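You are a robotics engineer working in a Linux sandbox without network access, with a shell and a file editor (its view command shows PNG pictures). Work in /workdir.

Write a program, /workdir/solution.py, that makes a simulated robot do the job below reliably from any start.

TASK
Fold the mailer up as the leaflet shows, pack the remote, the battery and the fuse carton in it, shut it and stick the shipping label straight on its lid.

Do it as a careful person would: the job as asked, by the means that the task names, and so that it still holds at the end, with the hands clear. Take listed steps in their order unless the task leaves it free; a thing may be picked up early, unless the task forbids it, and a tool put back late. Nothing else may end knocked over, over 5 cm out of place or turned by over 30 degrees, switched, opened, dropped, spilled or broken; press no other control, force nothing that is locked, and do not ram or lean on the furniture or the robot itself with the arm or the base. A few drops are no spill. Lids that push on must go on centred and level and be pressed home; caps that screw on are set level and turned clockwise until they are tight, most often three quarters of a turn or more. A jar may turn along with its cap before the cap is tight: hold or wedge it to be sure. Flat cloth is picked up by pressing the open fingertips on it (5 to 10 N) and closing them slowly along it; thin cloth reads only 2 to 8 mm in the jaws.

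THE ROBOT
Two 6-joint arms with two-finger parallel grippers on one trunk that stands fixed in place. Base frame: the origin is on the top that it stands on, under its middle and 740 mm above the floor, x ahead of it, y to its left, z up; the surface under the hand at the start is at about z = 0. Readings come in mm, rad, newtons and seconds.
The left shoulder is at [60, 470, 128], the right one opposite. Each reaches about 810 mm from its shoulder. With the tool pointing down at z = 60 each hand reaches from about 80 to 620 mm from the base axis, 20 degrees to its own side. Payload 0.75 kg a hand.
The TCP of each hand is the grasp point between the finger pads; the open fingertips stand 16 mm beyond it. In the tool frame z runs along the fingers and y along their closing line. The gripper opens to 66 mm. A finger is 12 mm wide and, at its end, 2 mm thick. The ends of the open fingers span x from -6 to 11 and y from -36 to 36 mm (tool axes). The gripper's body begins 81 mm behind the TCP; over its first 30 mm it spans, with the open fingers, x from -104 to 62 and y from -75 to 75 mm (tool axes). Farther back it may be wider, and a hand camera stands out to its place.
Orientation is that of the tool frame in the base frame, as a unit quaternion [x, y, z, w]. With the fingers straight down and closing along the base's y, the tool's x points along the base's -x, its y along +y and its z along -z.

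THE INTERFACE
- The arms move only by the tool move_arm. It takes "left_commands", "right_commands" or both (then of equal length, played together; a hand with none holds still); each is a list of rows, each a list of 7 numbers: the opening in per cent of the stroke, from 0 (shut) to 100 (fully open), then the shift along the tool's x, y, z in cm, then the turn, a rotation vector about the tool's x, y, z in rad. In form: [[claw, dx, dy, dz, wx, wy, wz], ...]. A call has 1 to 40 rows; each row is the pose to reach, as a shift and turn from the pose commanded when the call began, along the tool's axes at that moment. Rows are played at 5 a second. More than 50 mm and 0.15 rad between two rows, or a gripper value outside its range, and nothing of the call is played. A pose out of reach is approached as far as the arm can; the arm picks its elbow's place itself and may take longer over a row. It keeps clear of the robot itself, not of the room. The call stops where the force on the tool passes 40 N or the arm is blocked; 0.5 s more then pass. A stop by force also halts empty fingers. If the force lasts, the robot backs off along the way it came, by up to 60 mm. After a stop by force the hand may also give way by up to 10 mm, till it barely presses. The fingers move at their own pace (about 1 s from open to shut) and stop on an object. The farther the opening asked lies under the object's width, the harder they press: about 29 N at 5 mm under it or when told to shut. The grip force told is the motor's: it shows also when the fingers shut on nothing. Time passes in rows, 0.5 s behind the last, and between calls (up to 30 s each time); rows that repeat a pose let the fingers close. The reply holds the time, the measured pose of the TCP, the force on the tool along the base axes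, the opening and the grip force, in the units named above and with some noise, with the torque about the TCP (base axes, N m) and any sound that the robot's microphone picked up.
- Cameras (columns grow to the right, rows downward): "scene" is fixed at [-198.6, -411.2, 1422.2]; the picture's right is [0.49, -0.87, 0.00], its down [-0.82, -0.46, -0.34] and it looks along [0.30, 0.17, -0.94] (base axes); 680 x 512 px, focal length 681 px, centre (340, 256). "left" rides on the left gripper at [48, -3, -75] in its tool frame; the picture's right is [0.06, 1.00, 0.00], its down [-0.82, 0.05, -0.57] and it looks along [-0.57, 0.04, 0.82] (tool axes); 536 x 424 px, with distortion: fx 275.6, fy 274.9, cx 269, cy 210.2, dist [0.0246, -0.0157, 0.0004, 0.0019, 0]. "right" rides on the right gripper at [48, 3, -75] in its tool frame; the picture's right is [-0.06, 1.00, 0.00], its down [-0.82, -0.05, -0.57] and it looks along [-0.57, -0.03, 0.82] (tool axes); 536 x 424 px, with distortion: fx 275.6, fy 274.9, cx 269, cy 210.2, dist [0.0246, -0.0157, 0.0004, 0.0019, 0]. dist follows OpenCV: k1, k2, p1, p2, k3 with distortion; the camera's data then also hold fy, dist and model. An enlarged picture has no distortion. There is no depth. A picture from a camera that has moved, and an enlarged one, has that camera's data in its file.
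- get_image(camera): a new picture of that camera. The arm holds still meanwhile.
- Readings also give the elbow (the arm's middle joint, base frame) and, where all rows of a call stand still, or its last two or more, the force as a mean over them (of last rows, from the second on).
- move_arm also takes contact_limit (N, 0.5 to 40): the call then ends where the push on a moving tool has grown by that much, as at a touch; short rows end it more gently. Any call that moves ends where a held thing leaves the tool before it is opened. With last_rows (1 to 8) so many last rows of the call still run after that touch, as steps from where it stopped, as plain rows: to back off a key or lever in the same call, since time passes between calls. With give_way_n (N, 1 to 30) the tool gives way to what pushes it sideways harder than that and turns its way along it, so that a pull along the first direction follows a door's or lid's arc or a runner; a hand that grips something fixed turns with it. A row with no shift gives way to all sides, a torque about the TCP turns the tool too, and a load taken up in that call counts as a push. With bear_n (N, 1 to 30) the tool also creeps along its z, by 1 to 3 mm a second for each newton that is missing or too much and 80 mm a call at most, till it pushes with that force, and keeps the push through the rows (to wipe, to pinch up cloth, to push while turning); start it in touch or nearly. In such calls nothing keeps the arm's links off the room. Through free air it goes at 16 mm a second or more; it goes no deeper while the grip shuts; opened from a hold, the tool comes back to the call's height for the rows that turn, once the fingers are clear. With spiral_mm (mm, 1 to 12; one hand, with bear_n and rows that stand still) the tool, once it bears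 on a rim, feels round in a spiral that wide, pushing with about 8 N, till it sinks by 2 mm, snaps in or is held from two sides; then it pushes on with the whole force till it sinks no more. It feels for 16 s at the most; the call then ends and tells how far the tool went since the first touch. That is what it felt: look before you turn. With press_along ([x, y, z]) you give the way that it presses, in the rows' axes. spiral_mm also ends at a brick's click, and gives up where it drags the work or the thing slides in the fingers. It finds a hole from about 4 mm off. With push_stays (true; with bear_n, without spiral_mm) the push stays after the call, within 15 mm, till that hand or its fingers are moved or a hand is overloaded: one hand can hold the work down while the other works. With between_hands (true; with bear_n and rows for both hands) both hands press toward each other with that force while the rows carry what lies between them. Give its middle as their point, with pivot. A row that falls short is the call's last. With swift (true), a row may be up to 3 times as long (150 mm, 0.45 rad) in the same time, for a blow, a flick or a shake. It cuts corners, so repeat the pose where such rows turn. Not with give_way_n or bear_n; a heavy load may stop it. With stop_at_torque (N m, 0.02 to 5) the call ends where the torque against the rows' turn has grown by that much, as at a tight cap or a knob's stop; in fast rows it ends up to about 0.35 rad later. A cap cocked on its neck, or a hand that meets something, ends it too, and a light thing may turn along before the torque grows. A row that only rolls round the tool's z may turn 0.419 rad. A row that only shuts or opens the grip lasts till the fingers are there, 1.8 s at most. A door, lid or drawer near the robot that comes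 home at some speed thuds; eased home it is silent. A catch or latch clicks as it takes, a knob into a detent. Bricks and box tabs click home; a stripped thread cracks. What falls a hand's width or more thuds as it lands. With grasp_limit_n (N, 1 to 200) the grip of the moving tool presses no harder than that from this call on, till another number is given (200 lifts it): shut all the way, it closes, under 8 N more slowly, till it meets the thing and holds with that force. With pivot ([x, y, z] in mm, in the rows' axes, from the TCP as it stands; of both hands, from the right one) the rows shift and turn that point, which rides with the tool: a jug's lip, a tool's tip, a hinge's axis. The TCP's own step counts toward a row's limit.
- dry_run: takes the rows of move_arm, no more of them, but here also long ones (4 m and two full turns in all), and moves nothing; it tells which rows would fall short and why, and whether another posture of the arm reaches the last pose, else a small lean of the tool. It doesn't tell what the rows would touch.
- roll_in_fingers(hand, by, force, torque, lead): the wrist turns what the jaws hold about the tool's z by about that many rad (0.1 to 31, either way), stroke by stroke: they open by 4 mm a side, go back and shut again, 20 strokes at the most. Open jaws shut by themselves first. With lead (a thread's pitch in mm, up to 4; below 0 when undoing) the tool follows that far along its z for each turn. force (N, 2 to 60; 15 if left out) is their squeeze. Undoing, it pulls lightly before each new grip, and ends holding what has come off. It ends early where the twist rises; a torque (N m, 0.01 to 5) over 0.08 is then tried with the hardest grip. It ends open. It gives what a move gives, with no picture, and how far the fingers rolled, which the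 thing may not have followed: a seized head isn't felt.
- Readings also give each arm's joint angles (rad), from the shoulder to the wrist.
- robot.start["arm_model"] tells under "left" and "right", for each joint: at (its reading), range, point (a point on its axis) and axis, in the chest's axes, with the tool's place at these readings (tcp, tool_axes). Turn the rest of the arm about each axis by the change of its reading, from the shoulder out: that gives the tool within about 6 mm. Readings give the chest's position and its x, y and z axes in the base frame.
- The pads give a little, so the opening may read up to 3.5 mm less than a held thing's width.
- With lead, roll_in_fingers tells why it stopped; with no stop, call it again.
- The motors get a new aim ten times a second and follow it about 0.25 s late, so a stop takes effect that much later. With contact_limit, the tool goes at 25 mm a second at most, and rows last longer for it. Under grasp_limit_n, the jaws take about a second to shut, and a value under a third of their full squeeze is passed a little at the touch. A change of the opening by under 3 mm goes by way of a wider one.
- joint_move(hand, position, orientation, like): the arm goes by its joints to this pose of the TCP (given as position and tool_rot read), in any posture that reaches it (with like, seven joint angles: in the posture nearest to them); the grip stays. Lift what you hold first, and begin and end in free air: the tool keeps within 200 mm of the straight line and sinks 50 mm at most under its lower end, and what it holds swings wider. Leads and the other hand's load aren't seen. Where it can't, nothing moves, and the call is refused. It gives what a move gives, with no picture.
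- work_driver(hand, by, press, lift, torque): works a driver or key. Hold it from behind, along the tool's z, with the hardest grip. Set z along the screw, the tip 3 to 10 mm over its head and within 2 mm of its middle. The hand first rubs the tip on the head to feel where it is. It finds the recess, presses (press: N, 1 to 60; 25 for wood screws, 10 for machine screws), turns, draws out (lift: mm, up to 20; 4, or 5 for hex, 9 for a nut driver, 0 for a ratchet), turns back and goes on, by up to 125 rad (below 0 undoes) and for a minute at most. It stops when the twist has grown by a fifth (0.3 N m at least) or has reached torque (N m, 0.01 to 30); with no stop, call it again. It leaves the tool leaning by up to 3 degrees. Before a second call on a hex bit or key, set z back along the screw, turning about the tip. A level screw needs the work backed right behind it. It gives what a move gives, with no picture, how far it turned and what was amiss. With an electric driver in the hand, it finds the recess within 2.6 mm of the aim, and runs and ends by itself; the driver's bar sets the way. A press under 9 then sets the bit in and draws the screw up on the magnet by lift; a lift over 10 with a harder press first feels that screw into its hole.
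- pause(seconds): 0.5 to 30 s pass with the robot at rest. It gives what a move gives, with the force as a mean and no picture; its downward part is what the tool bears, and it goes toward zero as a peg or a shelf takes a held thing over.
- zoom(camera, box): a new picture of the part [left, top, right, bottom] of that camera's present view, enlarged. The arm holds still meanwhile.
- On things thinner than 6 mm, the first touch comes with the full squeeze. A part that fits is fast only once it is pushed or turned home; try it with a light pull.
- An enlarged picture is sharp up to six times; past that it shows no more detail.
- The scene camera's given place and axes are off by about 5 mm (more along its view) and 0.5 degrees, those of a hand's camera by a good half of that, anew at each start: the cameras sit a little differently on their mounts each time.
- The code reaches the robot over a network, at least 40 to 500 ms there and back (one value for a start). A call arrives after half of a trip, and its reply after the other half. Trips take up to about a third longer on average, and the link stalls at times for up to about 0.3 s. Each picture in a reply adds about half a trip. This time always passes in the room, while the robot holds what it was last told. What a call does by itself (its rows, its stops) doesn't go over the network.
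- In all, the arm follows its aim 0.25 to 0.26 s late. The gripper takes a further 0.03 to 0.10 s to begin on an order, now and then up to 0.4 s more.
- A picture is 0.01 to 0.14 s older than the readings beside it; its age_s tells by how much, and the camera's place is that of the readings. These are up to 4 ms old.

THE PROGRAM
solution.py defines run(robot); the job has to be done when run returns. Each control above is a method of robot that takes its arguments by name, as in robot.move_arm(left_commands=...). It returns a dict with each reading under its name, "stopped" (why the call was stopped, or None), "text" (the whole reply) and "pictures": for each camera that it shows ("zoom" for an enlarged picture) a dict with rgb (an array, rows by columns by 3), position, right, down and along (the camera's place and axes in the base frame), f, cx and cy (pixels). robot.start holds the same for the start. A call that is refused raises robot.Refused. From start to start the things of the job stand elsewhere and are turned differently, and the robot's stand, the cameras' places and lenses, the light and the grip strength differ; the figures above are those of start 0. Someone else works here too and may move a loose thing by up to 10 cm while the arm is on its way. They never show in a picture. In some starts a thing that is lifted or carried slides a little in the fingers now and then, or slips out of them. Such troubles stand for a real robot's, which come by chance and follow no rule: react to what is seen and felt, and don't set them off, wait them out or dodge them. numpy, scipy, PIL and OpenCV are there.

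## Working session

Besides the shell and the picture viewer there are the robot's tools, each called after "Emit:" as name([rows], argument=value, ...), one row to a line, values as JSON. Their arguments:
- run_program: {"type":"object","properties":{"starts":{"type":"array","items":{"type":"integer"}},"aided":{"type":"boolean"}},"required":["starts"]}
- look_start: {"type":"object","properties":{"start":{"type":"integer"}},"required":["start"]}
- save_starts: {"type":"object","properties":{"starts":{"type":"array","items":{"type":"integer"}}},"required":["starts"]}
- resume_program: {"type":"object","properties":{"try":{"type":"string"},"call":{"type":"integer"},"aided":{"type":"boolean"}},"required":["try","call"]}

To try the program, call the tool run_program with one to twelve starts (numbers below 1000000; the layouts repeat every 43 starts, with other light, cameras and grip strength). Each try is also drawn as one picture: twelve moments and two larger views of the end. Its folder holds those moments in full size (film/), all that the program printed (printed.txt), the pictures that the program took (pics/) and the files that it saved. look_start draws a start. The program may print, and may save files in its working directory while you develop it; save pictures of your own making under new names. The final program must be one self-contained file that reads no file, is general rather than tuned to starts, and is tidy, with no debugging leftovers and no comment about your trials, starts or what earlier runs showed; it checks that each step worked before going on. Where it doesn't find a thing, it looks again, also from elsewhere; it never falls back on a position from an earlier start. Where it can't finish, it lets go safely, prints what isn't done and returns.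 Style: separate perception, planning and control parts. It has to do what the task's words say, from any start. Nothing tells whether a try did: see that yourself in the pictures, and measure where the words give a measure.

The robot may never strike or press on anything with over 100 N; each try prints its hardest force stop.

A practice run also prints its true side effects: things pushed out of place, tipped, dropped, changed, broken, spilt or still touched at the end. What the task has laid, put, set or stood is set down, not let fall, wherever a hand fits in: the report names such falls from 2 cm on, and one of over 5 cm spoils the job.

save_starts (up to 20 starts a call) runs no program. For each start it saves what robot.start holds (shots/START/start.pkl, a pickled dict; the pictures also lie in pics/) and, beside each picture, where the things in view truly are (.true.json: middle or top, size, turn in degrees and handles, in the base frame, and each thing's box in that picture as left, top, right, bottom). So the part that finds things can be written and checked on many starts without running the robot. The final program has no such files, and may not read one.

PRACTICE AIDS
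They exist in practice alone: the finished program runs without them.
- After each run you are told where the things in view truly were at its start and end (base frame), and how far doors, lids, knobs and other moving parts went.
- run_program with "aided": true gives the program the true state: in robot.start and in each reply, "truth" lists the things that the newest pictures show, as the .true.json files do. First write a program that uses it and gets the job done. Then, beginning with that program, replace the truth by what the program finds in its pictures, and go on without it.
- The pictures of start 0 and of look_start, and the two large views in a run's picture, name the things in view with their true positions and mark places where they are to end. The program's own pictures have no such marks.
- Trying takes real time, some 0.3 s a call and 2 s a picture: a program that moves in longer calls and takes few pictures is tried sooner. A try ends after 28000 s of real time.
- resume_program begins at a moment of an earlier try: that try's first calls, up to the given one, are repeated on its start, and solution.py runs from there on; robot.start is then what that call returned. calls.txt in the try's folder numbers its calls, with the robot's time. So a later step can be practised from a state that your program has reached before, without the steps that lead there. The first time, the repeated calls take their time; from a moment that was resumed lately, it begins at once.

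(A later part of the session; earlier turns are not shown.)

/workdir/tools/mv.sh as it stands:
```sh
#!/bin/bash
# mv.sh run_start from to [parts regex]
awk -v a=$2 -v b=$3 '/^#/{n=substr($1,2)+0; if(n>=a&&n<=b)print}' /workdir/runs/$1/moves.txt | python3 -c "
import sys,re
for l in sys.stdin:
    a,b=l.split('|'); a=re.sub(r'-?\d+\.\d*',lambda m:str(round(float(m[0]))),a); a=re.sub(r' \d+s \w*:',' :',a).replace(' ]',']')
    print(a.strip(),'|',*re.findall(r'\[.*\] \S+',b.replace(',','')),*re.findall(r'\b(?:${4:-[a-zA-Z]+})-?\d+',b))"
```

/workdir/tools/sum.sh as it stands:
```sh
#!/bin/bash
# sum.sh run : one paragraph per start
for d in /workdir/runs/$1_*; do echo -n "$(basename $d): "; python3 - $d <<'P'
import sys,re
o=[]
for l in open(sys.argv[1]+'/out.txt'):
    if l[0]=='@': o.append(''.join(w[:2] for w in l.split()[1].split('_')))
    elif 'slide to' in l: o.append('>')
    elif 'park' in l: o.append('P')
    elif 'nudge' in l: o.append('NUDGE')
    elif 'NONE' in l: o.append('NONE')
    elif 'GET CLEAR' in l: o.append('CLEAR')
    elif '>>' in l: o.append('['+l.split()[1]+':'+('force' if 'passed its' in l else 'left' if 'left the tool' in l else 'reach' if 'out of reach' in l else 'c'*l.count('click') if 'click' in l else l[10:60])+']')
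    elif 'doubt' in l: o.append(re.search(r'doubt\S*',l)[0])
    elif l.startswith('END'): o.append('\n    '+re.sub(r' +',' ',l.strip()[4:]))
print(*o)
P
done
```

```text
truly, at the start (base frame, mm): mailer middle [369.0, -40.0, 2.0], turned -81.0 degrees; remote middle [439.0, 199.0, 8.0], turned 2.0 degrees; mailer inside top [373.0, -40.0, 3.0], turned -81.0 degrees; battery middle [110.0, 222.0, 8.0], turned 39.0 degrees; fuse carton middle [381.0, 391.0, 8.0], turned -3.0 degrees; shipping label middle [271.0, -412.0, 75.0], turned -84.0 degrees; mailer left inner wall middle [335.0, 168.0, 2.0], turned to 0.0 degrees (shut 90.0, open 0.0); mailer left wall top middle [341.0, 130.0, 2.0], turned to 0.0 degrees (shut 90.0, open 0.0); mailer front wall middle [276.0, -55.0, 2.0], turned to 0.0 degrees (shut 90.0, open 0.0); mailer right front ear middle [297.0, -175.0, 2.0], turned to -0.0 degrees (shut 90.0, open 0.0); mailer left outer wall middle [347.0, 92.0, 2.0], turned to -0.0 degrees (shut 90.0, open 0.0); mailer left back ear middle [441.0, 95.0, 2.0], turned to 0.0 degrees (shut 90.0, open 0.0); mailer right outer wall middle [391.0, -172.0, 2.0], turned to -0.0 degrees (shut 90.0, open 0.0); mailer left front ear middle [257.0, 64.0, 2.0], turned to -0.0 degrees (shut 90.0, open 0.0); mailer left lid wing middle [536.0, 102.0, 2.0], turned to 0.0 degrees (shut 90.0, open 0.0); mailer right wall top middle [397.0, -211.0, 2.0], turned to 0.0 degrees (shut 90.0, open 0.0)
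truly, at the end (base frame, mm): mailer middle [291.0, 38.0, 2.0], turned -89.0 degrees; battery middle [295.0, -17.0, 11.0], turned 92.0 degrees; fuse carton middle [294.0, 33.0, 11.0], turned -89.0 degrees; shipping label middle [299.0, 22.0, 72.0], turned 91.0 degrees; mailer left wall top middle [289.0, 133.0, 73.0], turned to 90.4 degrees (shut 90.0, open 0.0); mailer right wall top middle [292.0, -58.0, 73.0], turned to 87.7 degrees (shut 90.0, open 0.0); mailer left outer wall middle [289.0, 136.0, 37.0], turned to 89.6 degrees (shut 90.0, open 0.0); mailer left back ear middle [325.0, 133.0, 38.0], turned to 89.5 degrees (shut 90.0, open 0.0); mailer left lid wing middle [299.0, 123.0, 43.0], turned to 94.6 degrees (shut 90.0, open 0.0); mailer right outer wall middle [293.0, -61.0, 37.0], turned to 89.6 degrees (shut 90.0, open 0.0); mailer right lid wing middle [302.0, -50.0, 43.0], turned to 89.2 degrees (shut 90.0, open 0.0); mailer right back ear middle [329.0, -57.0, 38.0], turned to 89.5 degrees (shut 90.0, open 0.0); mailer left inner wall middle [289.0, 129.0, 38.0], turned to 89.1 degrees (shut 90.0, open 0.0); mailer right inner wall middle [292.0, -54.0, 38.0], turned to 91.8 degrees (shut 90.0, open 0.0); mailer left front ear middle [255.0, 132.0, 37.0], turned to 89.5 degrees (shut 90.0, open 0.0); mailer right front ear middle [258.0, -58.0, 37.0], turned to 89.5 degrees (shut 90.0, open 0.0)
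truly, parts that move: mailer left inner wall turns from 90 (shut) to 0 (open) degrees: 0 at the start, 0 to 111.5 on the way, 89.1 at the end; mailer left wall top turns from 90 (shut) to 0 (open) degrees: 0 at the start, 0 to 98.6 on the way, 90.4 at the end; mailer front wall turns from 90 (shut) to 0 (open) degrees: 0 at the start, 0 to 143 on the way, 87.2 at the end; mailer right front ear turns from 90 (shut) to 0 (open) degrees: -0 at the start, -17.9 to 147.6 on the way, 89.5 at the end; mailer left outer wall turns from 90 (shut) to 0 (open) degrees: -0 at the start, -0 to 90.4 on the way, 89.6 at the end; mailer left back ear turns from 90 (shut) to 0 (open) degrees: 0 at the start, -1 to 141.8 on the way, 89.5 at the end; mailer right outer wall turns from 90 (shut) to 0 (open) degrees: -0 at the start, -0.9 to 90.4 on the way, 89.6 at the end; mailer left front ear turns from 90 (shut) to 0 (open) degrees: -0 at the start, -17.9 to 147.4 on the way, 89.5 at the end

start 277: the program ran to its end; ended at 827 s after 345 calls; force stops 0; side effects: none; picture: runs/043_start277/film.png
truly, at the start (base frame, mm): mailer middle [233.0, 57.0, 2.0], turned -107.0 degrees; remote middle [310.0, 357.0, 8.0], turned -150.0 degrees; mailer inside top [236.0, 55.0, 3.0], turned -107.0 degrees; battery middle [432.0, 247.0, 8.0], turned 80.0 degrees; fuse carton middle [499.0, 380.0, 8.0], turned -90.0 degrees; shipping label middle [301.0, -382.0, 75.0], turned -66.0 degrees; mailer right back ear middle [287.0, -86.0, 2.0], turned to 0.0 degrees (shut 90.0, open 0.0); mailer left inner wall middle [293.0, 259.0, 2.0], turned to 0.0 degrees (shut 90.0, open 0.0); mailer back wall middle [323.0, 30.0, 2.0], turned to -0.0 degrees (shut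 90.0, open 0.0); mailer right outer wall middle [194.0, -72.0, 2.0], turned to -0.0 degrees (shut 90.0, open 0.0); mailer left wall top middle [282.0, 222.0, 2.0], turned to 0.0 degrees (shut 90.0, open 0.0); mailer right lid wing middle [380.0, -106.0, 2.0], turned to 0.0 degrees (shut 90.0, open 0.0); mailer right wall top middle [183.0, -109.0, 2.0], turned to 0.0 degrees (shut 90.0, open 0.0); mailer lid middle [412.0, 3.0, 2.0], turned to -0.0 degrees (shut 90.0, open 0.0); mailer left outer wall middle [271.0, 185.0, 2.0], turned to -0.0 degrees (shut 90.0, open 0.0); mailer right inner wall middle [172.0, -146.0, 2.0], turned to 0.0 degrees (shut 90.0, open 0.0)
truly, at the end (base frame, mm): mailer middle [282.0, 30.0, 2.0], turned -90.0 degrees; remote middle [289.0, 82.0, 11.0], turned 90.0 degrees; mailer inside top [286.0, 30.0, 3.0], turned -90.0 degrees; battery middle [285.0, -26.0, 11.0], turned 91.0 degrees; fuse carton middle [284.0, 26.0, 11.0], turned 90.0 degrees; shipping label middle [301.0, -382.0, 75.0], turned -66.0 degrees; mailer left lid wing middle [286.0, 115.0, 92.0], turned to 94.4 degrees (shut 90.0, open 0.0); mailer right lid wing middle [287.0, -58.0, 92.0], turned to 88.6 degrees (shut 90.0, open 0.0); mailer left wall top middle [282.0, 125.0, 72.0], turned to 94.8 degrees (shut 90.0, open 0.0); mailer right wall top middle [283.0, -66.0, 72.0], turned to 94.7 degrees (shut 90.0, open 0.0); mailer left outer wall middle [282.0, 128.0, 37.0], turned to 89.6 degrees (shut 90.0, open 0.0); mailer left back ear middle [317.0, 125.0, 38.0], turned to 89.5 degrees (shut 90.0, open 0.0); mailer tuck flap middle [232.0, 29.0, 142.0], turned to 58.9 degrees (shut 90.0, open 0.0); mailer right outer wall middle [283.0, -69.0, 37.0], turned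 to 89.6 degrees (shut 90.0, open 0.0); mailer left inner wall middle [282.0, 121.0, 37.0], turned to 84.6 degrees (shut 90.0, open 0.0); mailer right back ear middle [318.0, -65.0, 38.0], turned to 89.5 degrees (shut 90.0, open 0.0)
truly, parts that move: mailer right back ear turns from 90 (shut) to 0 (open) degrees: 0 at the start, -6.8 to 139 on the way, 89.5 at the end; mailer left inner wall turns from 90 (shut) to 0 (open) degrees: 0 at the start, -0.1 to 98.6 on the way, 84.6 at the end; mailer back wall turns from 90 (shut) to 0 (open) degrees: -0 at the start, -0 to 91.1 on the way, 85.2 at the end; mailer right outer wall turns from 90 (shut) to 0 (open) degrees: -0 at the start, -0.6 to 90.4 on the way, 89.6 at the end; mailer left wall top turns from 90 (shut) to 0 (open) degrees: 0 at the start, 0 to 99.1 on the way, 94.8 at the end; mailer right lid wing turns from 90 (shut) to 0 (open) degrees: 0 at the start, 0 to 161.3 on the way, 88.6 at the end; mailer right wall top turns from 90 (shut) to 0 (open) degrees: 0 at the start, -0.4 to 99.1 on the way, 94.7 at the end; mailer lid turns from 90 (shut) to 0 (open) degrees: -0 at the start, -43.3 to 88.5 on the way, 51.7 at the end
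Stopped: this kept failing: tuck in right. Not done: shutting the lid, sticking the label on, pressing the label down, checking the parcel.

start 280: the program ran to its end; ended at 821 s after 362 calls; force stops 1, the hardest at 40 N; side effects: none; picture: runs/043_start280/film.png
truly, at the start (base frame, mm): mailer middle [288.0, 51.0, 2.0], turned -89.0 degrees; remote middle [536.0, 276.0, 8.0], turned 75.0 degrees; mailer inside top [292.0, 51.0, 3.0], turned -89.0 degrees; battery middle [314.0, 396.0, 8.0], turned -126.0 degrees; fuse carton middle [159.0, 280.0, 8.0], turned -49.0 degrees; shipping label middle [275.0, -359.0, 75.0], turned -71.0 degrees; mailer right outer wall middle [291.0, -83.0, 2.0], turned to -0.0 degrees (shut 90.0, open 0.0); mailer right back ear middle [384.0, -69.0, 2.0], turned to 0.0 degrees (shut 90.0, open 0.0); mailer right wall top middle [292.0, -122.0, 2.0], turned to 0.0 degrees (shut 90.0, open 0.0); mailer right front ear middle [198.0, -72.0, 2.0], turned to -0.0 degrees (shut 90.0, open 0.0); mailer back wall middle [383.0, 53.0, 2.0], turned to -0.0 degrees (shut 90.0, open 0.0); mailer front wall middle [194.0, 49.0, 2.0], turned to 0.0 degrees (shut 90.0, open 0.0); mailer right inner wall middle [293.0, -160.0, 2.0], turned to 0.0 degrees (shut 90.0, open 0.0); mailer right lid wing middle [478.0, -59.0, 2.0], turned to 0.0 degrees (shut 90.0, open 0.0); mailer lid middle [476.0, 55.0, 2.0], turned to -0.0 degrees (shut 90.0, open 0.0); mailer left outer wall middle [286.0, 185.0, 2.0], turned to -0.0 degrees (shut 90.0, open 0.0)
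truly, at the end (base frame, mm): mailer middle [288.0, 32.0, 2.0], turned -90.0 degrees; remote middle [295.0, 85.0, 11.0], turned -92.0 degrees; mailer inside top [292.0, 32.0, 3.0], turned -90.0 degrees; battery middle [292.0, -22.0, 11.0], turned 90.0 degrees; fuse carton middle [291.0, 30.0, 11.0], turned -90.0 degrees; shipping label middle [275.0, -359.0, 75.0], turned -71.0 degrees; mailer right lid wing middle [293.0, -56.0, 92.0], turned to 89.3 degrees (shut 90.0, open 0.0); mailer left lid wing middle [293.0, 117.0, 92.0], turned to 93.0 degrees (shut 90.0, open 0.0); mailer right wall top middle [288.0, -64.0, 72.0], turned to 94.6 degrees (shut 90.0, open 0.0); mailer left wall top middle [289.0, 127.0, 72.0], turned to 94.8 degrees (shut 90.0, open 0.0); mailer right outer wall middle [288.0, -67.0, 37.0], turned to 89.6 degrees (shut 90.0, open 0.0); mailer right back ear middle [323.0, -64.0, 38.0], turned to 89.5 degrees (shut 90.0, open 0.0); mailer tuck flap middle [238.0, 32.0, 142.0], turned to 58.3 degrees (shut 90.0, open 0.0); mailer right inner wall middle [288.0, -60.0, 37.0], turned to 84.8 degrees (shut 90.0, open 0.0); mailer left outer wall middle [289.0, 130.0, 37.0], turned to 89.6 degrees (shut 90.0, open 0.0); mailer left back ear middle [324.0, 127.0, 38.0], turned to 89.5 degrees (shut 90.0, open 0.0)
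truly, parts that move: mailer right outer wall turns from 90 (shut) to 0 (open) degrees: -0 at the start, -0.4 to 90.4 on the way, 89.6 at the end; mailer right back ear turns from 90 (shut) to 0 (open) degrees: 0 at the start, -12.2 to 142.2 on the way, 89.5 at the end; mailer right wall top turns from 90 (shut) to 0 (open) degrees: 0 at the start, -0.4 to 99.5 on the way, 94.6 at the end; mailer right front ear turns from 90 (shut) to 0 (open) degrees: -0 at the start, -21.7 to 145.1 on the way, 89.5 at the end; mailer back wall turns from 90 (shut) to 0 (open) degrees: -0 at the start, -0 to 91.1 on the way, 85.2 at the end; mailer front wall turns from 90 (shut) to 0 (open) degrees: 0 at the start, 0 to 144.4 on the way, 91.1 at the end; mailer right inner wall turns from 90 (shut) to 0 (open) degrees: 0 at the start, 0 to 107.5 on the way, 84.8 at the end; mailer right lid wing turns from 90 (shut) to 0 (open) degrees: 0 at the start, 0 to 161.5 on the way, 89.3 at the end
Stopped: this kept failing: tuck in right. Not done: shutting the lid, sticking the label on, pressing the label down, checking the parcel.

start 281: the program ran to its end; ended at 913 s after 375 calls; force stops 0; side effects: none; picture: runs/043_start281/film.png
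truly, at the start (base frame, mm): mailer middle [324.0, -51.0, 2.0], turned -71.0 degrees; remote middle [458.0, 237.0, 8.0], turned 103.0 degrees; mailer inside top [328.0, -50.0, 3.0], turned -71.0 degrees; battery middle [128.0, 191.0, 8.0], turned 121.0 degrees; fuse carton middle [503.0, 380.0, 8.0], turned 124.0 degrees; shipping label middle [208.0, -350.0, 75.0], turned -113.0 degrees; mailer right outer wall middle [368.0, -178.0, 2.0], turned to -0.0 degrees (shut 90.0, open 0.0); mailer back wall middle [414.0, -20.0, 2.0], turned to -0.0 degrees (shut 90.0, open 0.0); mailer front wall middle [235.0, -82.0, 2.0], turned to 0.0 degrees (shut 90.0, open 0.0); mailer right back ear middle [452.0, -135.0, 2.0], turned to 0.0 degrees (shut 90.0, open 0.0); mailer left inner wall middle [255.0, 148.0, 2.0], turned to 0.0 degrees (shut 90.0, open 0.0); mailer right front ear middle [276.0, -196.0, 2.0], turned to -0.0 degrees (shut 90.0, open 0.0); mailer right wall top middle [381.0, -215.0, 2.0], turned to 0.0 degrees (shut 90.0, open 0.0); mailer left wall top middle [268.0, 112.0, 2.0], turned to 0.0 degrees (shut 90.0, open 0.0); mailer left outer wall middle [281.0, 76.0, 2.0], turned to -0.0 degrees (shut 90.0, open 0.0); mailer left back ear middle [373.0, 94.0, 2.0], turned to 0.0 degrees (shut 90.0, open 0.0)
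truly, at the end (base frame, mm): mailer middle [295.0, 0.0, 2.0], turned -97.0 degrees; remote middle [308.0, 50.0, 11.0], turned 83.0 degrees; mailer inside top [299.0, -1.0, 3.0], turned -97.0 degrees; battery middle [294.0, -56.0, 11.0], turned -96.0 degrees; shipping label middle [301.0, -14.0, 72.0], turned 83.0 degrees; mailer right wall top middle [284.0, -95.0, 73.0], turned to 84.0 degrees (shut 90.0, open 0.0); mailer left wall top middle [306.0, 95.0, 72.0], turned to 94.1 degrees (shut 90.0, open 0.0); mailer right outer wall middle [284.0, -98.0, 37.0], turned to 89.6 degrees (shut 90.0, open 0.0); mailer right lid wing middle [294.0, -88.0, 43.0], turned to 89.2 degrees (shut 90.0, open 0.0); mailer right back ear middle [320.0, -99.0, 38.0], turned to 89.5 degrees (shut 90.0, open 0.0); mailer left outer wall middle [306.0, 98.0, 37.0], turned to 89.6 degrees (shut 90.0, open 0.0); mailer right inner wall middle [285.0, -91.0, 38.0], turned to 95.4 degrees (shut 90.0, open 0.0); mailer left lid wing middle [313.0, 84.0, 44.0], turned to 92.4 degrees (shut 90.0, open 0.0); mailer left back ear middle [341.0, 90.0, 38.0], turned to 89.5 degrees (shut 90.0, open 0.0); label feeder middle [248.0, -366.0, 38.0], turned -113.0 degrees; mailer left inner wall middle [306.0, 91.0, 37.0], turned to 85.3 degrees (shut 90.0, open 0.0)
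truly, parts that move: mailer right outer wall turns from 90 (shut) to 0 (open) degrees: -0 at the start, -0.1 to 90.4 on the way, 89.6 at the end; mailer back wall turns from 90 (shut) to 0 (open) degrees: -0 at the start, -0 to 91.1 on the way, 85.3 at the end; mailer front wall turns from 90 (shut) to 0 (open) degrees: 0 at the start, 0 to 144.4 on the way, 86 at the end; mailer right back ear turns from 90 (shut) to 0 (open) degrees: 0 at the start, -9.8 to 137.9 on the way, 89.5 at the end; mailer left inner wall turns from 90 (shut) to 0 (open) degrees: 0 at the start, 0 to 98.3 on the way, 85.3 at the end; mailer right front ear turns from 90 (shut) to 0 (open) degrees: -0 at the start, -21.8 to 149.7 on the way, 89.5 at the end; mailer right wall top turns from 90 (shut) to 0 (open) degrees: 0 at the start, -0.3 to 99.2 on the way, 84 at the end; mailer left wall top turns from 90 (shut) to 0 (open) degrees: 0 at the start, 0 to 98 on the way, 94.1 at the end

start 282: the program ran to its end; ended at 924 s after 405 calls; force stops 0; side effects: none; picture: runs/043_start282/film.png
truly, at the start (base frame, mm): mailer middle [350.0, -23.0, 2.0], turned -80.0 degrees; remote middle [186.0, 235.0, 8.0], turned -10.0 degrees; mailer inside top [354.0, -23.0, 3.0], turned -80.0 degrees; battery middle [253.0, 344.0, 8.0], turned -27.0 degrees; fuse carton middle [456.0, 252.0, 8.0], turned 160.0 degrees; shipping label middle [189.0, -305.0, 75.0], turned -82.0 degrees; mailer front wall middle [257.0, -39.0, 2.0], turned to 0.0 degrees (shut 90.0, open 0.0); mailer back wall middle [443.0, -7.0, 2.0], turned to -0.0 degrees (shut 90.0, open 0.0); mailer right outer wall middle [372.0, -155.0, 2.0], turned to -0.0 degrees (shut 90.0, open 0.0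); mailer left outer wall middle [327.0, 109.0, 2.0], turned to -0.0 degrees (shut 90.0, open 0.0); mailer right front ear middle [279.0, -159.0, 2.0], turned to -0.0 degrees (shut 90.0, open 0.0); mailer right back ear middle [462.0, -127.0, 2.0], turned to 0.0 degrees (shut 90.0, open 0.0); mailer left front ear middle [237.0, 81.0, 2.0], turned to -0.0 degrees (shut 90.0, open 0.0); mailer left back ear middle [421.0, 112.0, 2.0], turned to 0.0 degrees (shut 90.0, open 0.0); mailer right wall top middle [379.0, -194.0, 2.0], turned to 0.0 degrees (shut 90.0, open 0.0); mailer left inner wall middle [314.0, 185.0, 2.0], turned to 0.0 degrees (shut 90.0, open 0.0)
truly, at the end (base frame, mm): mailer middle [299.0, 2.0, 2.0], turned -104.0 degrees; remote middle [318.0, 51.0, 11.0], turned -104.0 degrees; mailer inside top [303.0, 1.0, 3.0], turned -104.0 degrees; battery middle [284.0, -57.0, 11.0], turned 76.0 degrees; fuse carton middle [298.0, -5.0, 11.0], turned -104.0 degrees; shipping label middle [304.0, -17.0, 72.0], turned 75.0 degrees; mailer right wall top middle [276.0, -90.0, 73.0], turned to 83.5 degrees (shut 90.0, open 0.0); mailer left wall top middle [322.0, 94.0, 72.0], turned to 94.7 degrees (shut 90.0, open 0.0); label feeder middle [231.0, -299.0, 38.0], turned -82.0 degrees; mailer left outer wall middle [323.0, 98.0, 37.0], turned to 89.6 degrees (shut 90.0, open 0.0); mailer right outer wall middle [275.0, -94.0, 37.0], turned to 89.6 degrees (shut 90.0, open 0.0); mailer right lid wing middle [286.0, -85.0, 43.0], turned to 89.2 degrees (shut 90.0, open 0.0); mailer left lid wing middle [327.0, 82.0, 44.0], turned to 94.3 degrees (shut 90.0, open 0.0); mailer left back ear middle [356.0, 86.0, 38.0], turned to 89.5 degrees (shut 90.0, open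 0.0); mailer right back ear middle [310.0, -99.0, 38.0], turned to 89.5 degrees (shut 90.0, open 0.0); mailer right inner wall middle [276.0, -87.0, 38.0], turned to 95.9 degrees (shut 90.0, open 0.0)
truly, parts that move: mailer front wall turns from 90 (shut) to 0 (open) degrees: 0 at the start, 0 to 143.2 on the way, 85.2 at the end; mailer back wall turns from 90 (shut) to 0 (open) degrees: -0 at the start, -0 to 91.1 on the way, 85.2 at the end; mailer right outer wall turns from 90 (shut) to 0 (open) degrees: -0 at the start, -1.3 to 90.4 on the way, 89.6 at the end; mailer left outer wall turns from 90 (shut) to 0 (open) degrees: -0 at the start, -0 to 90.4 on the way, 89.6 at the end; mailer right front ear turns from 90 (shut) to 0 (open) degrees: -0 at the start, -18.4 to 146.6 on the way, 89.5 at the end; mailer right back ear turns from 90 (shut) to 0 (open) degrees: 0 at the start, -10.4 to 137.2 on the way, 89.5 at the end; mailer left front ear turns from 90 (shut) to 0 (open) degrees: -0 at the start, -18.4 to 146.6 on the way, 89.5 at the end; mailer left back ear turns from 90 (shut) to 0 (open) degrees: 0 at the start, -1 to 139.5 on the way, 89.5 at the end

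start 283: the program ran to its end; ended at 987 s after 393 calls; force stops 1, the hardest at 40 N; side effects: none; picture: runs/043_start283/film.png
truly, at the start (base frame, mm): mailer middle [196.0, 121.0, 2.0], turned -95.0 degrees; remote middle [418.0, 455.0, 8.0], turned -45.0 degrees; mailer inside top [200.0, 121.0, 3.0], turned -95.0 degrees; battery middle [269.0, 426.0, 8.0], turned -113.0 degrees; fuse carton middle [345.0, 333.0, 8.0], turned 141.0 degrees; shipping label middle [341.0, -280.0, 75.0], turned -118.0 degrees; label feeder middle [378.0, -301.0, 38.0], turned -118.0 degrees; mailer left inner wall middle [216.0, 331.0, 2.0], turned to 0.0 degrees (shut 90.0, open 0.0); mailer left back ear middle [300.0, 233.0, 2.0], turned to 0.0 degrees (shut 90.0, open 0.0); mailer left wall top middle [212.0, 293.0, 2.0], turned to 0.0 degrees (shut 90.0, open 0.0); leaflet middle [595.0, -284.0, 133.0], turned -91.0 degrees; mailer left lid wing middle [393.0, 217.0, 2.0], turned to 0.0 degrees (shut 90.0, open 0.0); mailer left outer wall middle [209.0, 255.0, 2.0], turned to -0.0 degrees (shut 90.0, open 0.0); mailer left front ear middle [115.0, 251.0, 2.0], turned to -0.0 degrees (shut 90.0, open 0.0); mailer back wall middle [290.0, 112.0, 2.0], turned to -0.0 degrees (shut 90.0, open 0.0); mailer lid middle [383.0, 104.0, 2.0], turned to -0.0 degrees (shut 90.0, open 0.0)
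truly, at the end (base frame, mm): mailer middle [323.0, 47.0, 2.0], turned -84.0 degrees; remote middle [325.0, 98.0, 11.0], turned 96.0 degrees; mailer inside top [327.0, 47.0, 3.0], turned -84.0 degrees; battery middle [332.0, -10.0, 11.0], turned 98.0 degrees; fuse carton middle [326.0, 41.0, 11.0], turned 96.0 degrees; shipping label middle [329.0, 35.0, 72.0], turned -85.0 degrees; mailer right wall top middle [334.0, -48.0, 72.0], turned to 94.0 degrees (shut 90.0, open 0.0); mailer left wall top middle [313.0, 141.0, 73.0], turned to 86.0 degrees (shut 90.0, open 0.0); label feeder middle [378.0, -301.0, 38.0], turned -118.0 degrees; mailer right outer wall middle [334.0, -51.0, 37.0], turned to 89.6 degrees (shut 90.0, open 0.0); mailer right lid wing middle [342.0, -39.0, 43.0], turned to 89.8 degrees (shut 90.0, open 0.0); mailer right back ear middle [369.0, -44.0, 38.0], turned to 89.5 degrees (shut 90.0, open 0.0); mailer left outer wall middle [313.0, 145.0, 37.0], turned to 89.6 degrees (shut 90.0, open 0.0); mailer left lid wing middle [323.0, 133.0, 44.0], turned to 92.6 degrees (shut 90.0, open 0.0); mailer right inner wall middle [333.0, -44.0, 37.0], turned to 85.4 degrees (shut 90.0, open 0.0); mailer left back ear middle [349.0, 145.0, 38.0], turned to 89.5 degrees (shut 90.0, open 0.0)
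truly, parts that move: mailer left inner wall turns from 90 (shut) to 0 (open) degrees: 0 at the start, -0.1 to 107.1 on the way, 93.4 at the end; mailer left back ear turns from 90 (shut) to 0 (open) degrees: 0 at the start, -1.1 to 139.1 on the way, 89.5 at the end; mailer left wall top turns from 90 (shut) to 0 (open) degrees: 0 at the start, 0 to 99.2 on the way, 86 at the end; mailer left lid wing turns from 90 (shut) to 0 (open) degrees: 0 at the start, 0 to 166.4 on the way, 92.6 at the end; mailer left outer wall turns from 90 (shut) to 0 (open) degrees: -0 at the start, -0.8 to 90.4 on the way, 89.6 at the end; mailer left front ear turns from 90 (shut) to 0 (open) degrees: -0 at the start, -14.1 to 146 on the way, 89.5 at the end; mailer back wall turns from 90 (shut) to 0 (open) degrees: -0 at the start, -0 to 91.1 on the way, 85 at the end; mailer lid turns from 90 (shut) to 0 (open) degrees: -0 at the start, -20.6 to 97.4 on the way, 97.4 at the end
```

```bash
cd /workdir; cp -r src /tmp/src043; tools/sum.sh 043 | grep -v '^    '; tools/sum.sh 043 | grep -o 'shi.*' | tr '\n' ' '; echo; for s in 277 280; do sed -n '/crease_lid/,$p' runs/043_start$s/out.txt | grep -v '^  by' | cut -c1-120; done
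```

```text
043_start185: seup > rafr raba foea foea > brsi rosi [152:cc] brsi > rosi [194:cc] fowi fowi > leli pa > NUDGE crli tuin doubt0.03 prli doubt0.03 st doubt0.03 prla doubt0.03 in 
043_start249: seup > P rafr raba [74:left] raba foea foea > brsi rosi [182:left] [186:cc] brsi > rosi [221:force] rosi [234:force] rosi rosi CLEAR 
043_start264: seup > P rafr raba foea foea brsi rosi [149:cc] brsi rosi [182:cc] fowi fowi leli pa > crli tuin prli st prla in 
043_start265: seup > P P rafr rafr raba foea foea > P brsi rosi > [213:cc] brsi rosi [246:cc] fowi > fowi leli pa > crli tuin tuin doubt0.04 prli st [427:force] [428:force] CLEAR st doubt0.03 prla prla doubt0.03 prla prla CLEAR 
043_start266: seup > P P rafr raba foea foea > brsi rosi [172:cc] brsi rosi [205:cc] fowi doubt0.03 fowi leli pa > crli tuin tuin tuin prli st prla in 
043_start267: seup > P rafr raba > P foea foea > brsi rosi [181:cc] brsi > rosi [223:cc] fowi fowi leli pa > crli tuin prli st prla in 
043_start273: seup > P rafr raba foea foea brsi rosi [149:cc] brsi rosi [182:cc] fowi fowi leli pa > crli tuin prli st prla in 
043_start277: seup > P P rafr raba foea foea brsi rosi [163:cc] brsi rosi [196:cc] fowi fowi leli pa > crli tuin tuin tuin tuin CLEAR 
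043_start280: seup > P P [50:force] rafr raba foea foea brsi rosi [172:cc] brsi rosi [205:cc] fowi fowi > leli pa > crli doubt0.03 tuin doubt0.03 tuin doubt0.03 tuin doubt0.03 tuin CLEAR 
043_start281: seup > P P rafr raba foea foea brsi rosi [164:cc] brsi rosi [197:cc] fowi fowi leli pa > crli tuin prli st prla in 
043_start282: seup > P P P rafr raba foea foea brsi rosi [177:cc] brsi > rosi [223:cc] fowi fowi leli pa > crli tuin prli st prla in 
043_start283: seup > P rafr [58:force] rafr raba foea > foea > brsi rosi [177:cc] brsi > rosi [219:cc] fowi fowi leli pa > crli tuin doubt0.03 prli st doubt0.04 prla doubt0.03 in 
shi[17 10 72] 0 t2 shi[337 125 75] -19 t0 shi[18 9 72] -0 t2 shi[-242 21 217] -175 t89 shi[16 10 72] 179 t2 shi[20 11 72] -1 t2 shi[16 8 72] 180 t2 shi[412 17 75] 24 t0 shi[391 -11 75] 19 t0 shi[13 7 72] 180 t2 shi[17 10 72] 179 t2 shi[12 4 72] -1 t2 
@304 crease_lid
  #318 750s (284,29,-89.9) d(0,1,-0.1) L41 T60
@318 tuck_in
  #328 776s (285,30,-89.7) d(-1,0,0.2) L51 T60 wR84 ERR(-0,-0,0.2) wR-5
@328 tuck_in
  #336 799s (285,30,-89.7) d(0,0,0.0) L51 T60 ERR(0,-0,0.2) wR-6
@336 tuck_in
  #344 821s (285,30,-89.7) d(-0,0,0.0) L51 T60 ERR(0,-1,0.0) wR-5
@344 tuck_in
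  GET CLEAR None
END 827s real 1713s F91 B85 L52 T59 oR90 rR95 iR85 beR90 feR90 wR89 oL90 rL95 iL85 beL90 feL90 wL94 | rem[-52   7  11] 1
@321 crease_lid
  #335 747s (287,28,-90.8) d(2,1,-0.7) L40 T59 doubt0.03
@335 tuck_in
  #345 772s (287,28,-90.6) d(-0,0,0.2) L51 T59 doubt0.03
@345 tuck_in
  #353 794s (287,28,-90.5) d(0,0,0.0) L51 T59 wL89 doubt0.03
@353 tuck_in
  #361 816s (287,28,-90.4) d(0,0,0.1) L51 T59 ERR(0,-1,0.3) wL-5 doubt0.03
@361 tuck_in
  GET CLEAR None
END 821s real 1636s F91 B85 L52 T58 oR90 rR95 iR85 beR90 feR90 wR89 oL90 rL95 iL85 beL90 feL90 wL93 | rem[-53   7  11] -
```

```bash
cd /workdir; for s in 277 280 266 265 264 273 281 282 283 185 267; do echo "== $s"; L=$(grep -n "for rise, tuck in ((start, bent)" solution.py | cut -d: -f1); grep "tuck_in:$((L-1)) " runs/043_start$s/moves.txt | head -3| python3 -c "
import sys,re
for l in sys.stdin:
    a,b=l.split('|'); a=re.sub(r'-?\d+\.\d*',lambda m:str(round(float(m[0]))),a); a=re.sub(r' \d+s \w*:\d+','',a).replace(' ]',']').split(' w0')[0]
    print(a,*re.findall(r'\b(?:F|B|L|T|wR|wL|iR|iL)-?\d+',b))"; done; cat tools/tuck.py
```

```text
== 277
#324 r[-69 -63 78] e[-7 -12 10] F[-2 -8 9] F91 B85 L64 T96 iL85 wL94
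#332 r[-69 -63 78] e[-7 -11 10] F[-2 -10 9] F91 B85 L64 T96 iL85 wL94
#340 r[-69 -64 77] e[-7 -12 10] F[-1 -10 9] F91 B85 L64 T96 iL85 wL94
== 280
#341 r[-70 -64 77] e[-8 -12 10] F[-1 -10 10] F91 B85 L64 T96 iL85 wL93
#349 r[-69 -64 77] e[-7 -12 9] F[-1 -11 10] F91 B85 L64 T96 iL85 wL93
#357 r[-70 -64 76] e[-8 -12 9] F[-2 -10 9] F91 B85 L64 T95 iL85 wL93
== 266
#335 l[68 -59 75] e[6 -8 8] F[0 -10 11] F91 B85 L64 T96 iR84 wR90
#345 l[71 -62 77] e[9 -10 9] F[-1 -13 14] F91 B85 L64 T96 iR84 wR89
#353 l[62 -51 70] e[0 1 3] F[-3 -8 11] F91 B85 L83 T100 iR85 wR89
== 265
#393 l[68 -64 76] e[6 -12 9] F[2 -12 11] F91 B85 L64 T96 iR86 wR89
#401 l[62 -52 70] e[0 0 3] F[-1 -5 10] F91 B85 L83 T100 iR85 wR89
== 264
#310 l[61 -50 69] e[-2 1 2] F[-1 -5 12] F91 B85 L82 T101 iR87 wR89
== 273
#309 r[-61 -47 69] e[1 4 2] F[-1 -3 6] F91 B84 L82 T102 wR89 iL89 wL95
== 281
#327 r[-62 -49 69] e[0 3 2] F[2 -5 12] F91 B85 L81 T102 iL85 wL92
== 282
#356 r[-62 -50 70] e[0 1 3] F[0 -5 7] F91 B85 L82 T100 iL85 wL94
== 283
#346 l[62 -52 70] e[0 0 3] F[-4 -6 11] F91 B85 L82 T100 iR85 wR92
== 185
#342 l[60 -49 69] e[-2 2 2] F[-4 -6 11] F90 B85 L78 T104 iR86 wR88
== 267
#352 l[60 -49 69] e[-2 2 2] F[-1 -5 8] F91 B84 L82 T101 iR93 wR89
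import numpy as np, math
D=math.pi/180
def geo(back,L,T):
    H=complex(59,1.5)+71*np.exp(1j*back*D); C=H+114.5*np.exp(1j*(back+L)*D); return H,C,np.exp(1j*(back+L+T)*D)
def spot(rise,T,out,force=0,back=84,lean=None):
    H,C,d=geo(back,180-back-rise,T); n=1j*d
    return C+d*out-2.5*n, n*force, np.interp(T-rise,(30,85),(-10,-24)) if lean is None else lean
def sim(path,mu=0.4,k=5.5,extra=0,off=0j,L=43,T=59,Lmax=89,Tmax=114,kv=0.9,kz=1.3,show=False,back=84.5,N=600,half=25):
    f=path[0][0]+off; anchors={}; log=[]; minclear=99; Fmax=0
    for a,b in zip(path,path[1:]+path[-1:]):
        for i in range(N):
            s=(i+1)/N; p=a[0]+(b[0]-a[0])*s+off; push=a[1]+(b[1]-a[1])*s; lean=a[2]+(b[2]-a[2])*s
            for _ in range(4):
                H,C,d=geo(back,L,T); n=1j*d; E=C+64.8*d
                Ff=complex(kv*(p-f).real,kz*(p-f).imag)+push; tL=tT=0
                side=np.exp(1j*(90-lean-half)*D); ns=-1j*side; cs=[]
                r=(f-C)/d
                if 0<r.real<64.8 and -3<r.imag<6: cs.append(('tip',f,n,r.imag+3,r.real,True))
                r=(E-f)/side
                if 0<r.real<60 and -3<r.imag<6: cs.append(('edge',E,ns,3+r.imag,r.real,True))
                r=(C-f)/side
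                if 0<r.real<60 and -3<r.imag<6: cs.append(('corner',C,ns,3+r.imag,r.real,True))
                W=complex(-58.5,72.5); r=(W-C)/d
                if 40<r.real<66.5 and abs(r.imag)<3:
                    if r.real>64.8: v=E-W; cs.append(('wall',W,v/abs(v),max(3-abs(v),0),r.real,False))
                    else: cs.append(('wall',W,-n*np.sign(r.imag),3-abs(r.imag),-r.real*np.sign(r.imag),False))
                if abs(E.imag-72.5)<1: minclear=min(minclear,E.real+58.5)
                new={}; Fc=0
                for name,at,nn,pen,t,fing in cs:
                    Nn=8*pen; t0=anchors.get(name,t); ft=np.clip(8*(t-t0),-mu*Nn,mu*Nn); new[name]=t-ft/8
                    F=nn*Nn-1j*nn*ft
                    tL+=((at-H).conjugate()*F).imag; tT+=((at-C).conjugate()*F).imag
                    if fing: Ff-=F; Fc+=F
                anchors=new; Fmax=max(Fmax,Fc.real)
                Lmax,Tmax=max(L,Lmax),max(T,Tmax)
                tL+=16-1.05*k*(L-0.555*Lmax); tT-=k*(T-0.555*Tmax)
                dead=lambda x,h: math.copysign(max(abs(x)-h,0),x)
                L+=dead(tL,6.5*k+extra)*1.2e-4; T+=dead(tT,6.5*k)*5e-4; f+=Ff*0.02
        r=(f-C)/d; log.append((L,T,r.real,E.real,E.imag,Fc.real))
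        if show: print(f'L{L:.0f} T{T:.0f} out{r.real:.0f} edge({E.real:.0f},{E.imag:.0f}) f({f.real:.0f},{f.imag:.0f}) F({Fc.real:.1f},{Fc.imag:.1f})',*anchors)
    return log,minclear,Fmax
def old(start=53,bent=60):
    return [spot(start,bent-25,50)]+[spot(r,t,50,(t-bent)/10) for r,t in ((start,bent),(47,85),(46,103),(44,117),(34,118),(25,112))]+[spot(23,85,42,0,88,-22),(complex(-95,110),0,-15)]
def vsim(path,mu,extra,off,half,L=43,T=59,k=5.5,kv=0.9,kz=1.3,back=84.5,N=900):
    Z=np.zeros(len(mu)); L=L+Z; T=T+Z; Lmax=80+Z; Tmax=114+Z; f=path[0][0]+off; an=np.zeros((4,len(mu))); Fmax=Z; clear=Z+99
    for a,b in zip(path,path[1:]+path[-1:]):
        for i in range(N):
            s=(i+1)/N; p=a[0]+(b[0]-a[0])*s+off; push=a[1]+(b[1]-a[1])*s; lean=a[2]+(b[2]-a[2])*s
            H,C,d=geo(back,L,T); n=1j*d; E=C+64.8*d; W=complex(-58.5,72.5)+Z
            side=np.exp(1j*(90-lean-half)*D); ns=-1j*side
            r=np.array([(f-C)/d,(E-f)/side,(C-f)/side,(W-C)/d]); sg=np.sign(r[3].imag); end=r[3].real>64.8
            pen=(3+r.imag)*(r.real>0)*(r.real<64.8)*(r.imag<6); pen[3]=np.where(end,3-abs(E-W),3-abs(r[3].imag)); Nn=8*np.maximum(pen,0)
            t=r.real.copy(); t[3]*=-sg; nn=np.array([n,ns,ns,np.where(end,(E-W)/abs(E-W),-n*sg)]); at=np.array([f,E,C,W])
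            ft=np.clip(8*(t-an),-mu*Nn,mu*Nn); an=t-ft/8; F=nn*(Nn-1j*ft); Fc=F[:3].sum(0)
            tL=((at-H).conj()*F).imag.sum(0); tT=((at-C).conj()*F).imag.sum(0)
            Lmax,Tmax,Fmax=np.maximum(L,Lmax),np.maximum(T,Tmax),np.maximum(Fmax,Fc.real)
            clear=np.where(abs(E.imag-72.5)<1.5,np.minimum(clear,E.real+58.5),clear)
            tL+=16-1.05*k*(L-0.555*Lmax); tT-=k*(T-0.555*Tmax); dead=lambda x,h:x-np.clip(x,-h,h)
            L=L+dead(tL,6.5*k+extra)*2e-4; T=T+dead(tT,6.5*k)*8e-4; f=f+(kv*(p-f).real+1j*kz*(p-f).imag+push-Fc)*0.03
    return L,T,E,clear,Fmax
from itertools import product
G=np.array(list(product((0.32,0.38,0.5),(-25,0,25,50,90),(0,3,-3,3j,-3j),(20,25,30),(0.55,1.3))))
def rate(path,**k):
    L,T,E,c,F=vsim(path,G[:,0].real,G[:,1].real,G[:,2],G[:,3].real,kv=G[:,4].real,**k); ok=((E.imag<69)&(T>82)).reshape(3,5,-1)
    return ' | '.join(' '.join(f'{100*x:3.0f}' for x in row) for row in ok.mean(2))+f'  F {np.median(F):.0f}/{F.max():.0f} clear {np.percentile(c,5):.0f} L {np.median(L):.0f}'
def mk(stages,start=53,bent=60):
    return [spot(start,bent-25,50),spot(start,bent,stages[0][2])]+[spot(*s[:4],84,*s[4:]) for s in stages]+[spot(23,85,42,0,88,-22),(complex(-95,110),0,-15)]
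```

```bash
cd /workdir; sed -n '/ raise_back/,$p' runs/043_start249/out.txt | cut -c1-150; tools/mv.sh 043_start249 216 238 'F|B|oR|rR|iR|beR|feR'
```

```text
@69 raise_back
  by right slack 12
   >> 74 ['stopped in row 10 (right hand): the held thing left the tool; the commanded pose is now the measured one']
  #90 197s (258,59,-96.8) d(0,-0,-0.0) F69 B1 iL-2
@90 raise_back
  by left slack 7
  #110 254s (258,60,-94.6) d(-1,0,2.2) F72 B79 L2 T-1 wL7
@110 fold_ears
  by left slack 24
  #124 300s (259,59,-95.3) d(1,1,-0.7) F73 B62 beL79 feL83
@124 fold_ears
  slide to [ 255.  -90. -104.]
  #133 322s (256,-87,-103.5) d(-3,0,0.5) F86 B65 L-1
  #136 330s (256,-88,-103.6) d(0,0,-0.0) F86 B65 L-2 T1
  by right slack 5
  #150 378s (255,-86,-103.2) d(-1,-2,0.4) F75 B63 beR78 feR82
@150 break_side
  by left slack 14
  #162 406s (256,-88,-103.7) d(1,2,-0.5) F87 oL26
@162 roll_side
  by left slack 12
   >> 182 ['stopped in row 4 (left hand): the held thing left the tool; the commanded pose is now the measured one']
   >> 186 ['heard: click, click']
  #195 480s (255,-87,-104.7) d(-1,-1,-1.0) B87 oL90 rL87 iL93 beL90 feL90
@195 break_side
  slide to [285.  15. -90.]
  #204 503s (288,13,-90.7) d(2,3,-0.7) 
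  by right slack 31
  #216 530s (286,15,-89.9) d(-1,-2,0.8) F89 oR24
@216 roll_side
  by right slack 27
   >> 221 ['stopped in row 20 (right hand): the force on the tool passed its limit at 45 N (the readings are from after the stop); the commanded pose 
  #225 556s (292,55,-91.5) d(-40,6,-1.6) F89 oR43 rR17 iR34 beR94 feR96 ERR(-1,-0,-0.1) iR31
@225 roll_side
  by right slack 76
   >> 234 ['stopped in row 3 (right hand): the force on the tool passed its limit at 44 N (the readings are from after the stop); the commanded pose i
  #238 593s (306,92,-94.7) d(-38,12,-3.2) oR38 rR24 iR40 beR101 feR103 ERR(-1,1,0.1) rR-34 iR37
@238 roll_side
  by right slack 36
  #248 623s (309,123,-94.2) d(-31,1,0.5) oR43 rR16 iR42 beR97 feR97 ERR(-0,0,-0.0) rR-38 iR41
@248 roll_side
  by right slack 7
  GET CLEAR None
END 630s real 1338s F88 B86 oR44 rR54 beR81 feR84 oL90 rL82 iL98 beL90 feL90 wL6 | rem[-212  108    8] 14 t0 bat[-196 -231    8] -99 t0 fus[-296  -36 
#217 :1283 r[190 -18 121] e[0 2 -9] F[0 1 3] w34 l[-49 -5 103] e[1 0 2] F[-5 -3 -1] w0 | [286 16 2] -90 F89 B86
#218 :1284 l[-48 -5 17] e[2 0 2] F[1 0 3] w0 | [286 16 2] -90 F89 B86
#219 :1284 l[-51 -6 3] e[0 -1 0] F[1 2 15] w0 | [285 16 2] -90 F89 B86
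#220 :1288 r[230 0 37] e[2 0 -8] F[0 1 3] w66 | [285 16 2] -90 F89 B86 oR23
#221 :1289 r[47 2 85] e[0 0 0] F[-1 1 2] w49 l[-52 -6 3] e[0 0 0] F[-1 -2 5] w0 | [286 17 2] -90 F88 B86 oR81 rR91 iR7 feR89
#222 :1925 l[-52 -7 169] e[0 -1 -1] F[0 0 -4] w12 r[48 6 175] e[1 4 5] F[0 1 -3] w61 | [292 55 2] -92 F88 B86 rR46 iR3 beR82 feR84
#223 :1992 l[-231 14 250] e[-1 -1 0] F[4 5 2] w66 r[232 18 256] e[2 3 6] F[-5 4 2] w66 | [292 55 2] -92 F88 B86 iR3
#226 :1283 r[192 -18 136] e[2 2 6] F[0 0 2] w34 l[-50 -5 102] e[0 0 1] F[-6 -2 -2] w0 | [292 55 2] -92 F88 B86 rR46 iR3
#227 :1284 l[-50 -5 15] e[0 0 0] F[1 1 2] w0 | [292 55 2] -92 F88 B86 rR46 iR3
#228 :1284 l[-51 -5 3] e[-1 0 0] F[2 3 20] w0 | [292 55 2] -92 F88 B86 rR46 iR3
#229 :1288 r[151 2 150] e[2 3 8] F[5 -4 -1] w66 | [292 55 2] -92 F88 B86 rR46 iR3
#230 :1289 r[85 -1 91] e[1 2 2] F[-7 3 1] w66 l[-51 -5 3] e[-1 0 0] F[0 2 18] w0 | [292 55 2] -92 F88 B86 rR74 iR13 beR82 feR85
#231 :1290 r[81 -2 78] e[5 0 9] F[13 -6 9] w57 l[-51 -5 3] e[-1 0 0] F[2 2 22] w0 | [292 55 2] -92 F88 B86 oR47 rR98 iR18 beR97 feR95
#232 :1291 l[-190 -22 131] e[0 -2 1] F[4 3 0] w0 | [292 57 2] -91 F88 B86 oR47 rR98 iR17 beR92 feR89
#233 :1320 r[74 2 72] e[-5 4 37] F[12 -6 24] w40 | [295 66 2] -91 F88 B86 oR49 rR102 iR11 beR90 feR85
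#234 :1321 r[77 2 73] e[0 0 0] F[5 -2 0] w43 | [300 73 2] -94 F88 B86 oR35 rR101 iR11 beR80 feR83
#235 :1925 l[-189 -21 171] e[1 0 1] F[0 1 -4] w12 r[73 6 159] e[-3 4 -11] F[0 0 -3] w54 | [305 93 2] -95 F88 B86 oR39 rR58 iR3 beR80 feR83
#236 :1992 l[-229 16 249] e[1 1 -1] F[-2 -4 -3] w66 r[227 19 241] e[-3 4 -9] F[-5 4 2] w66 | [305 93 2] -95 F88 B86 rR58 iR3
```

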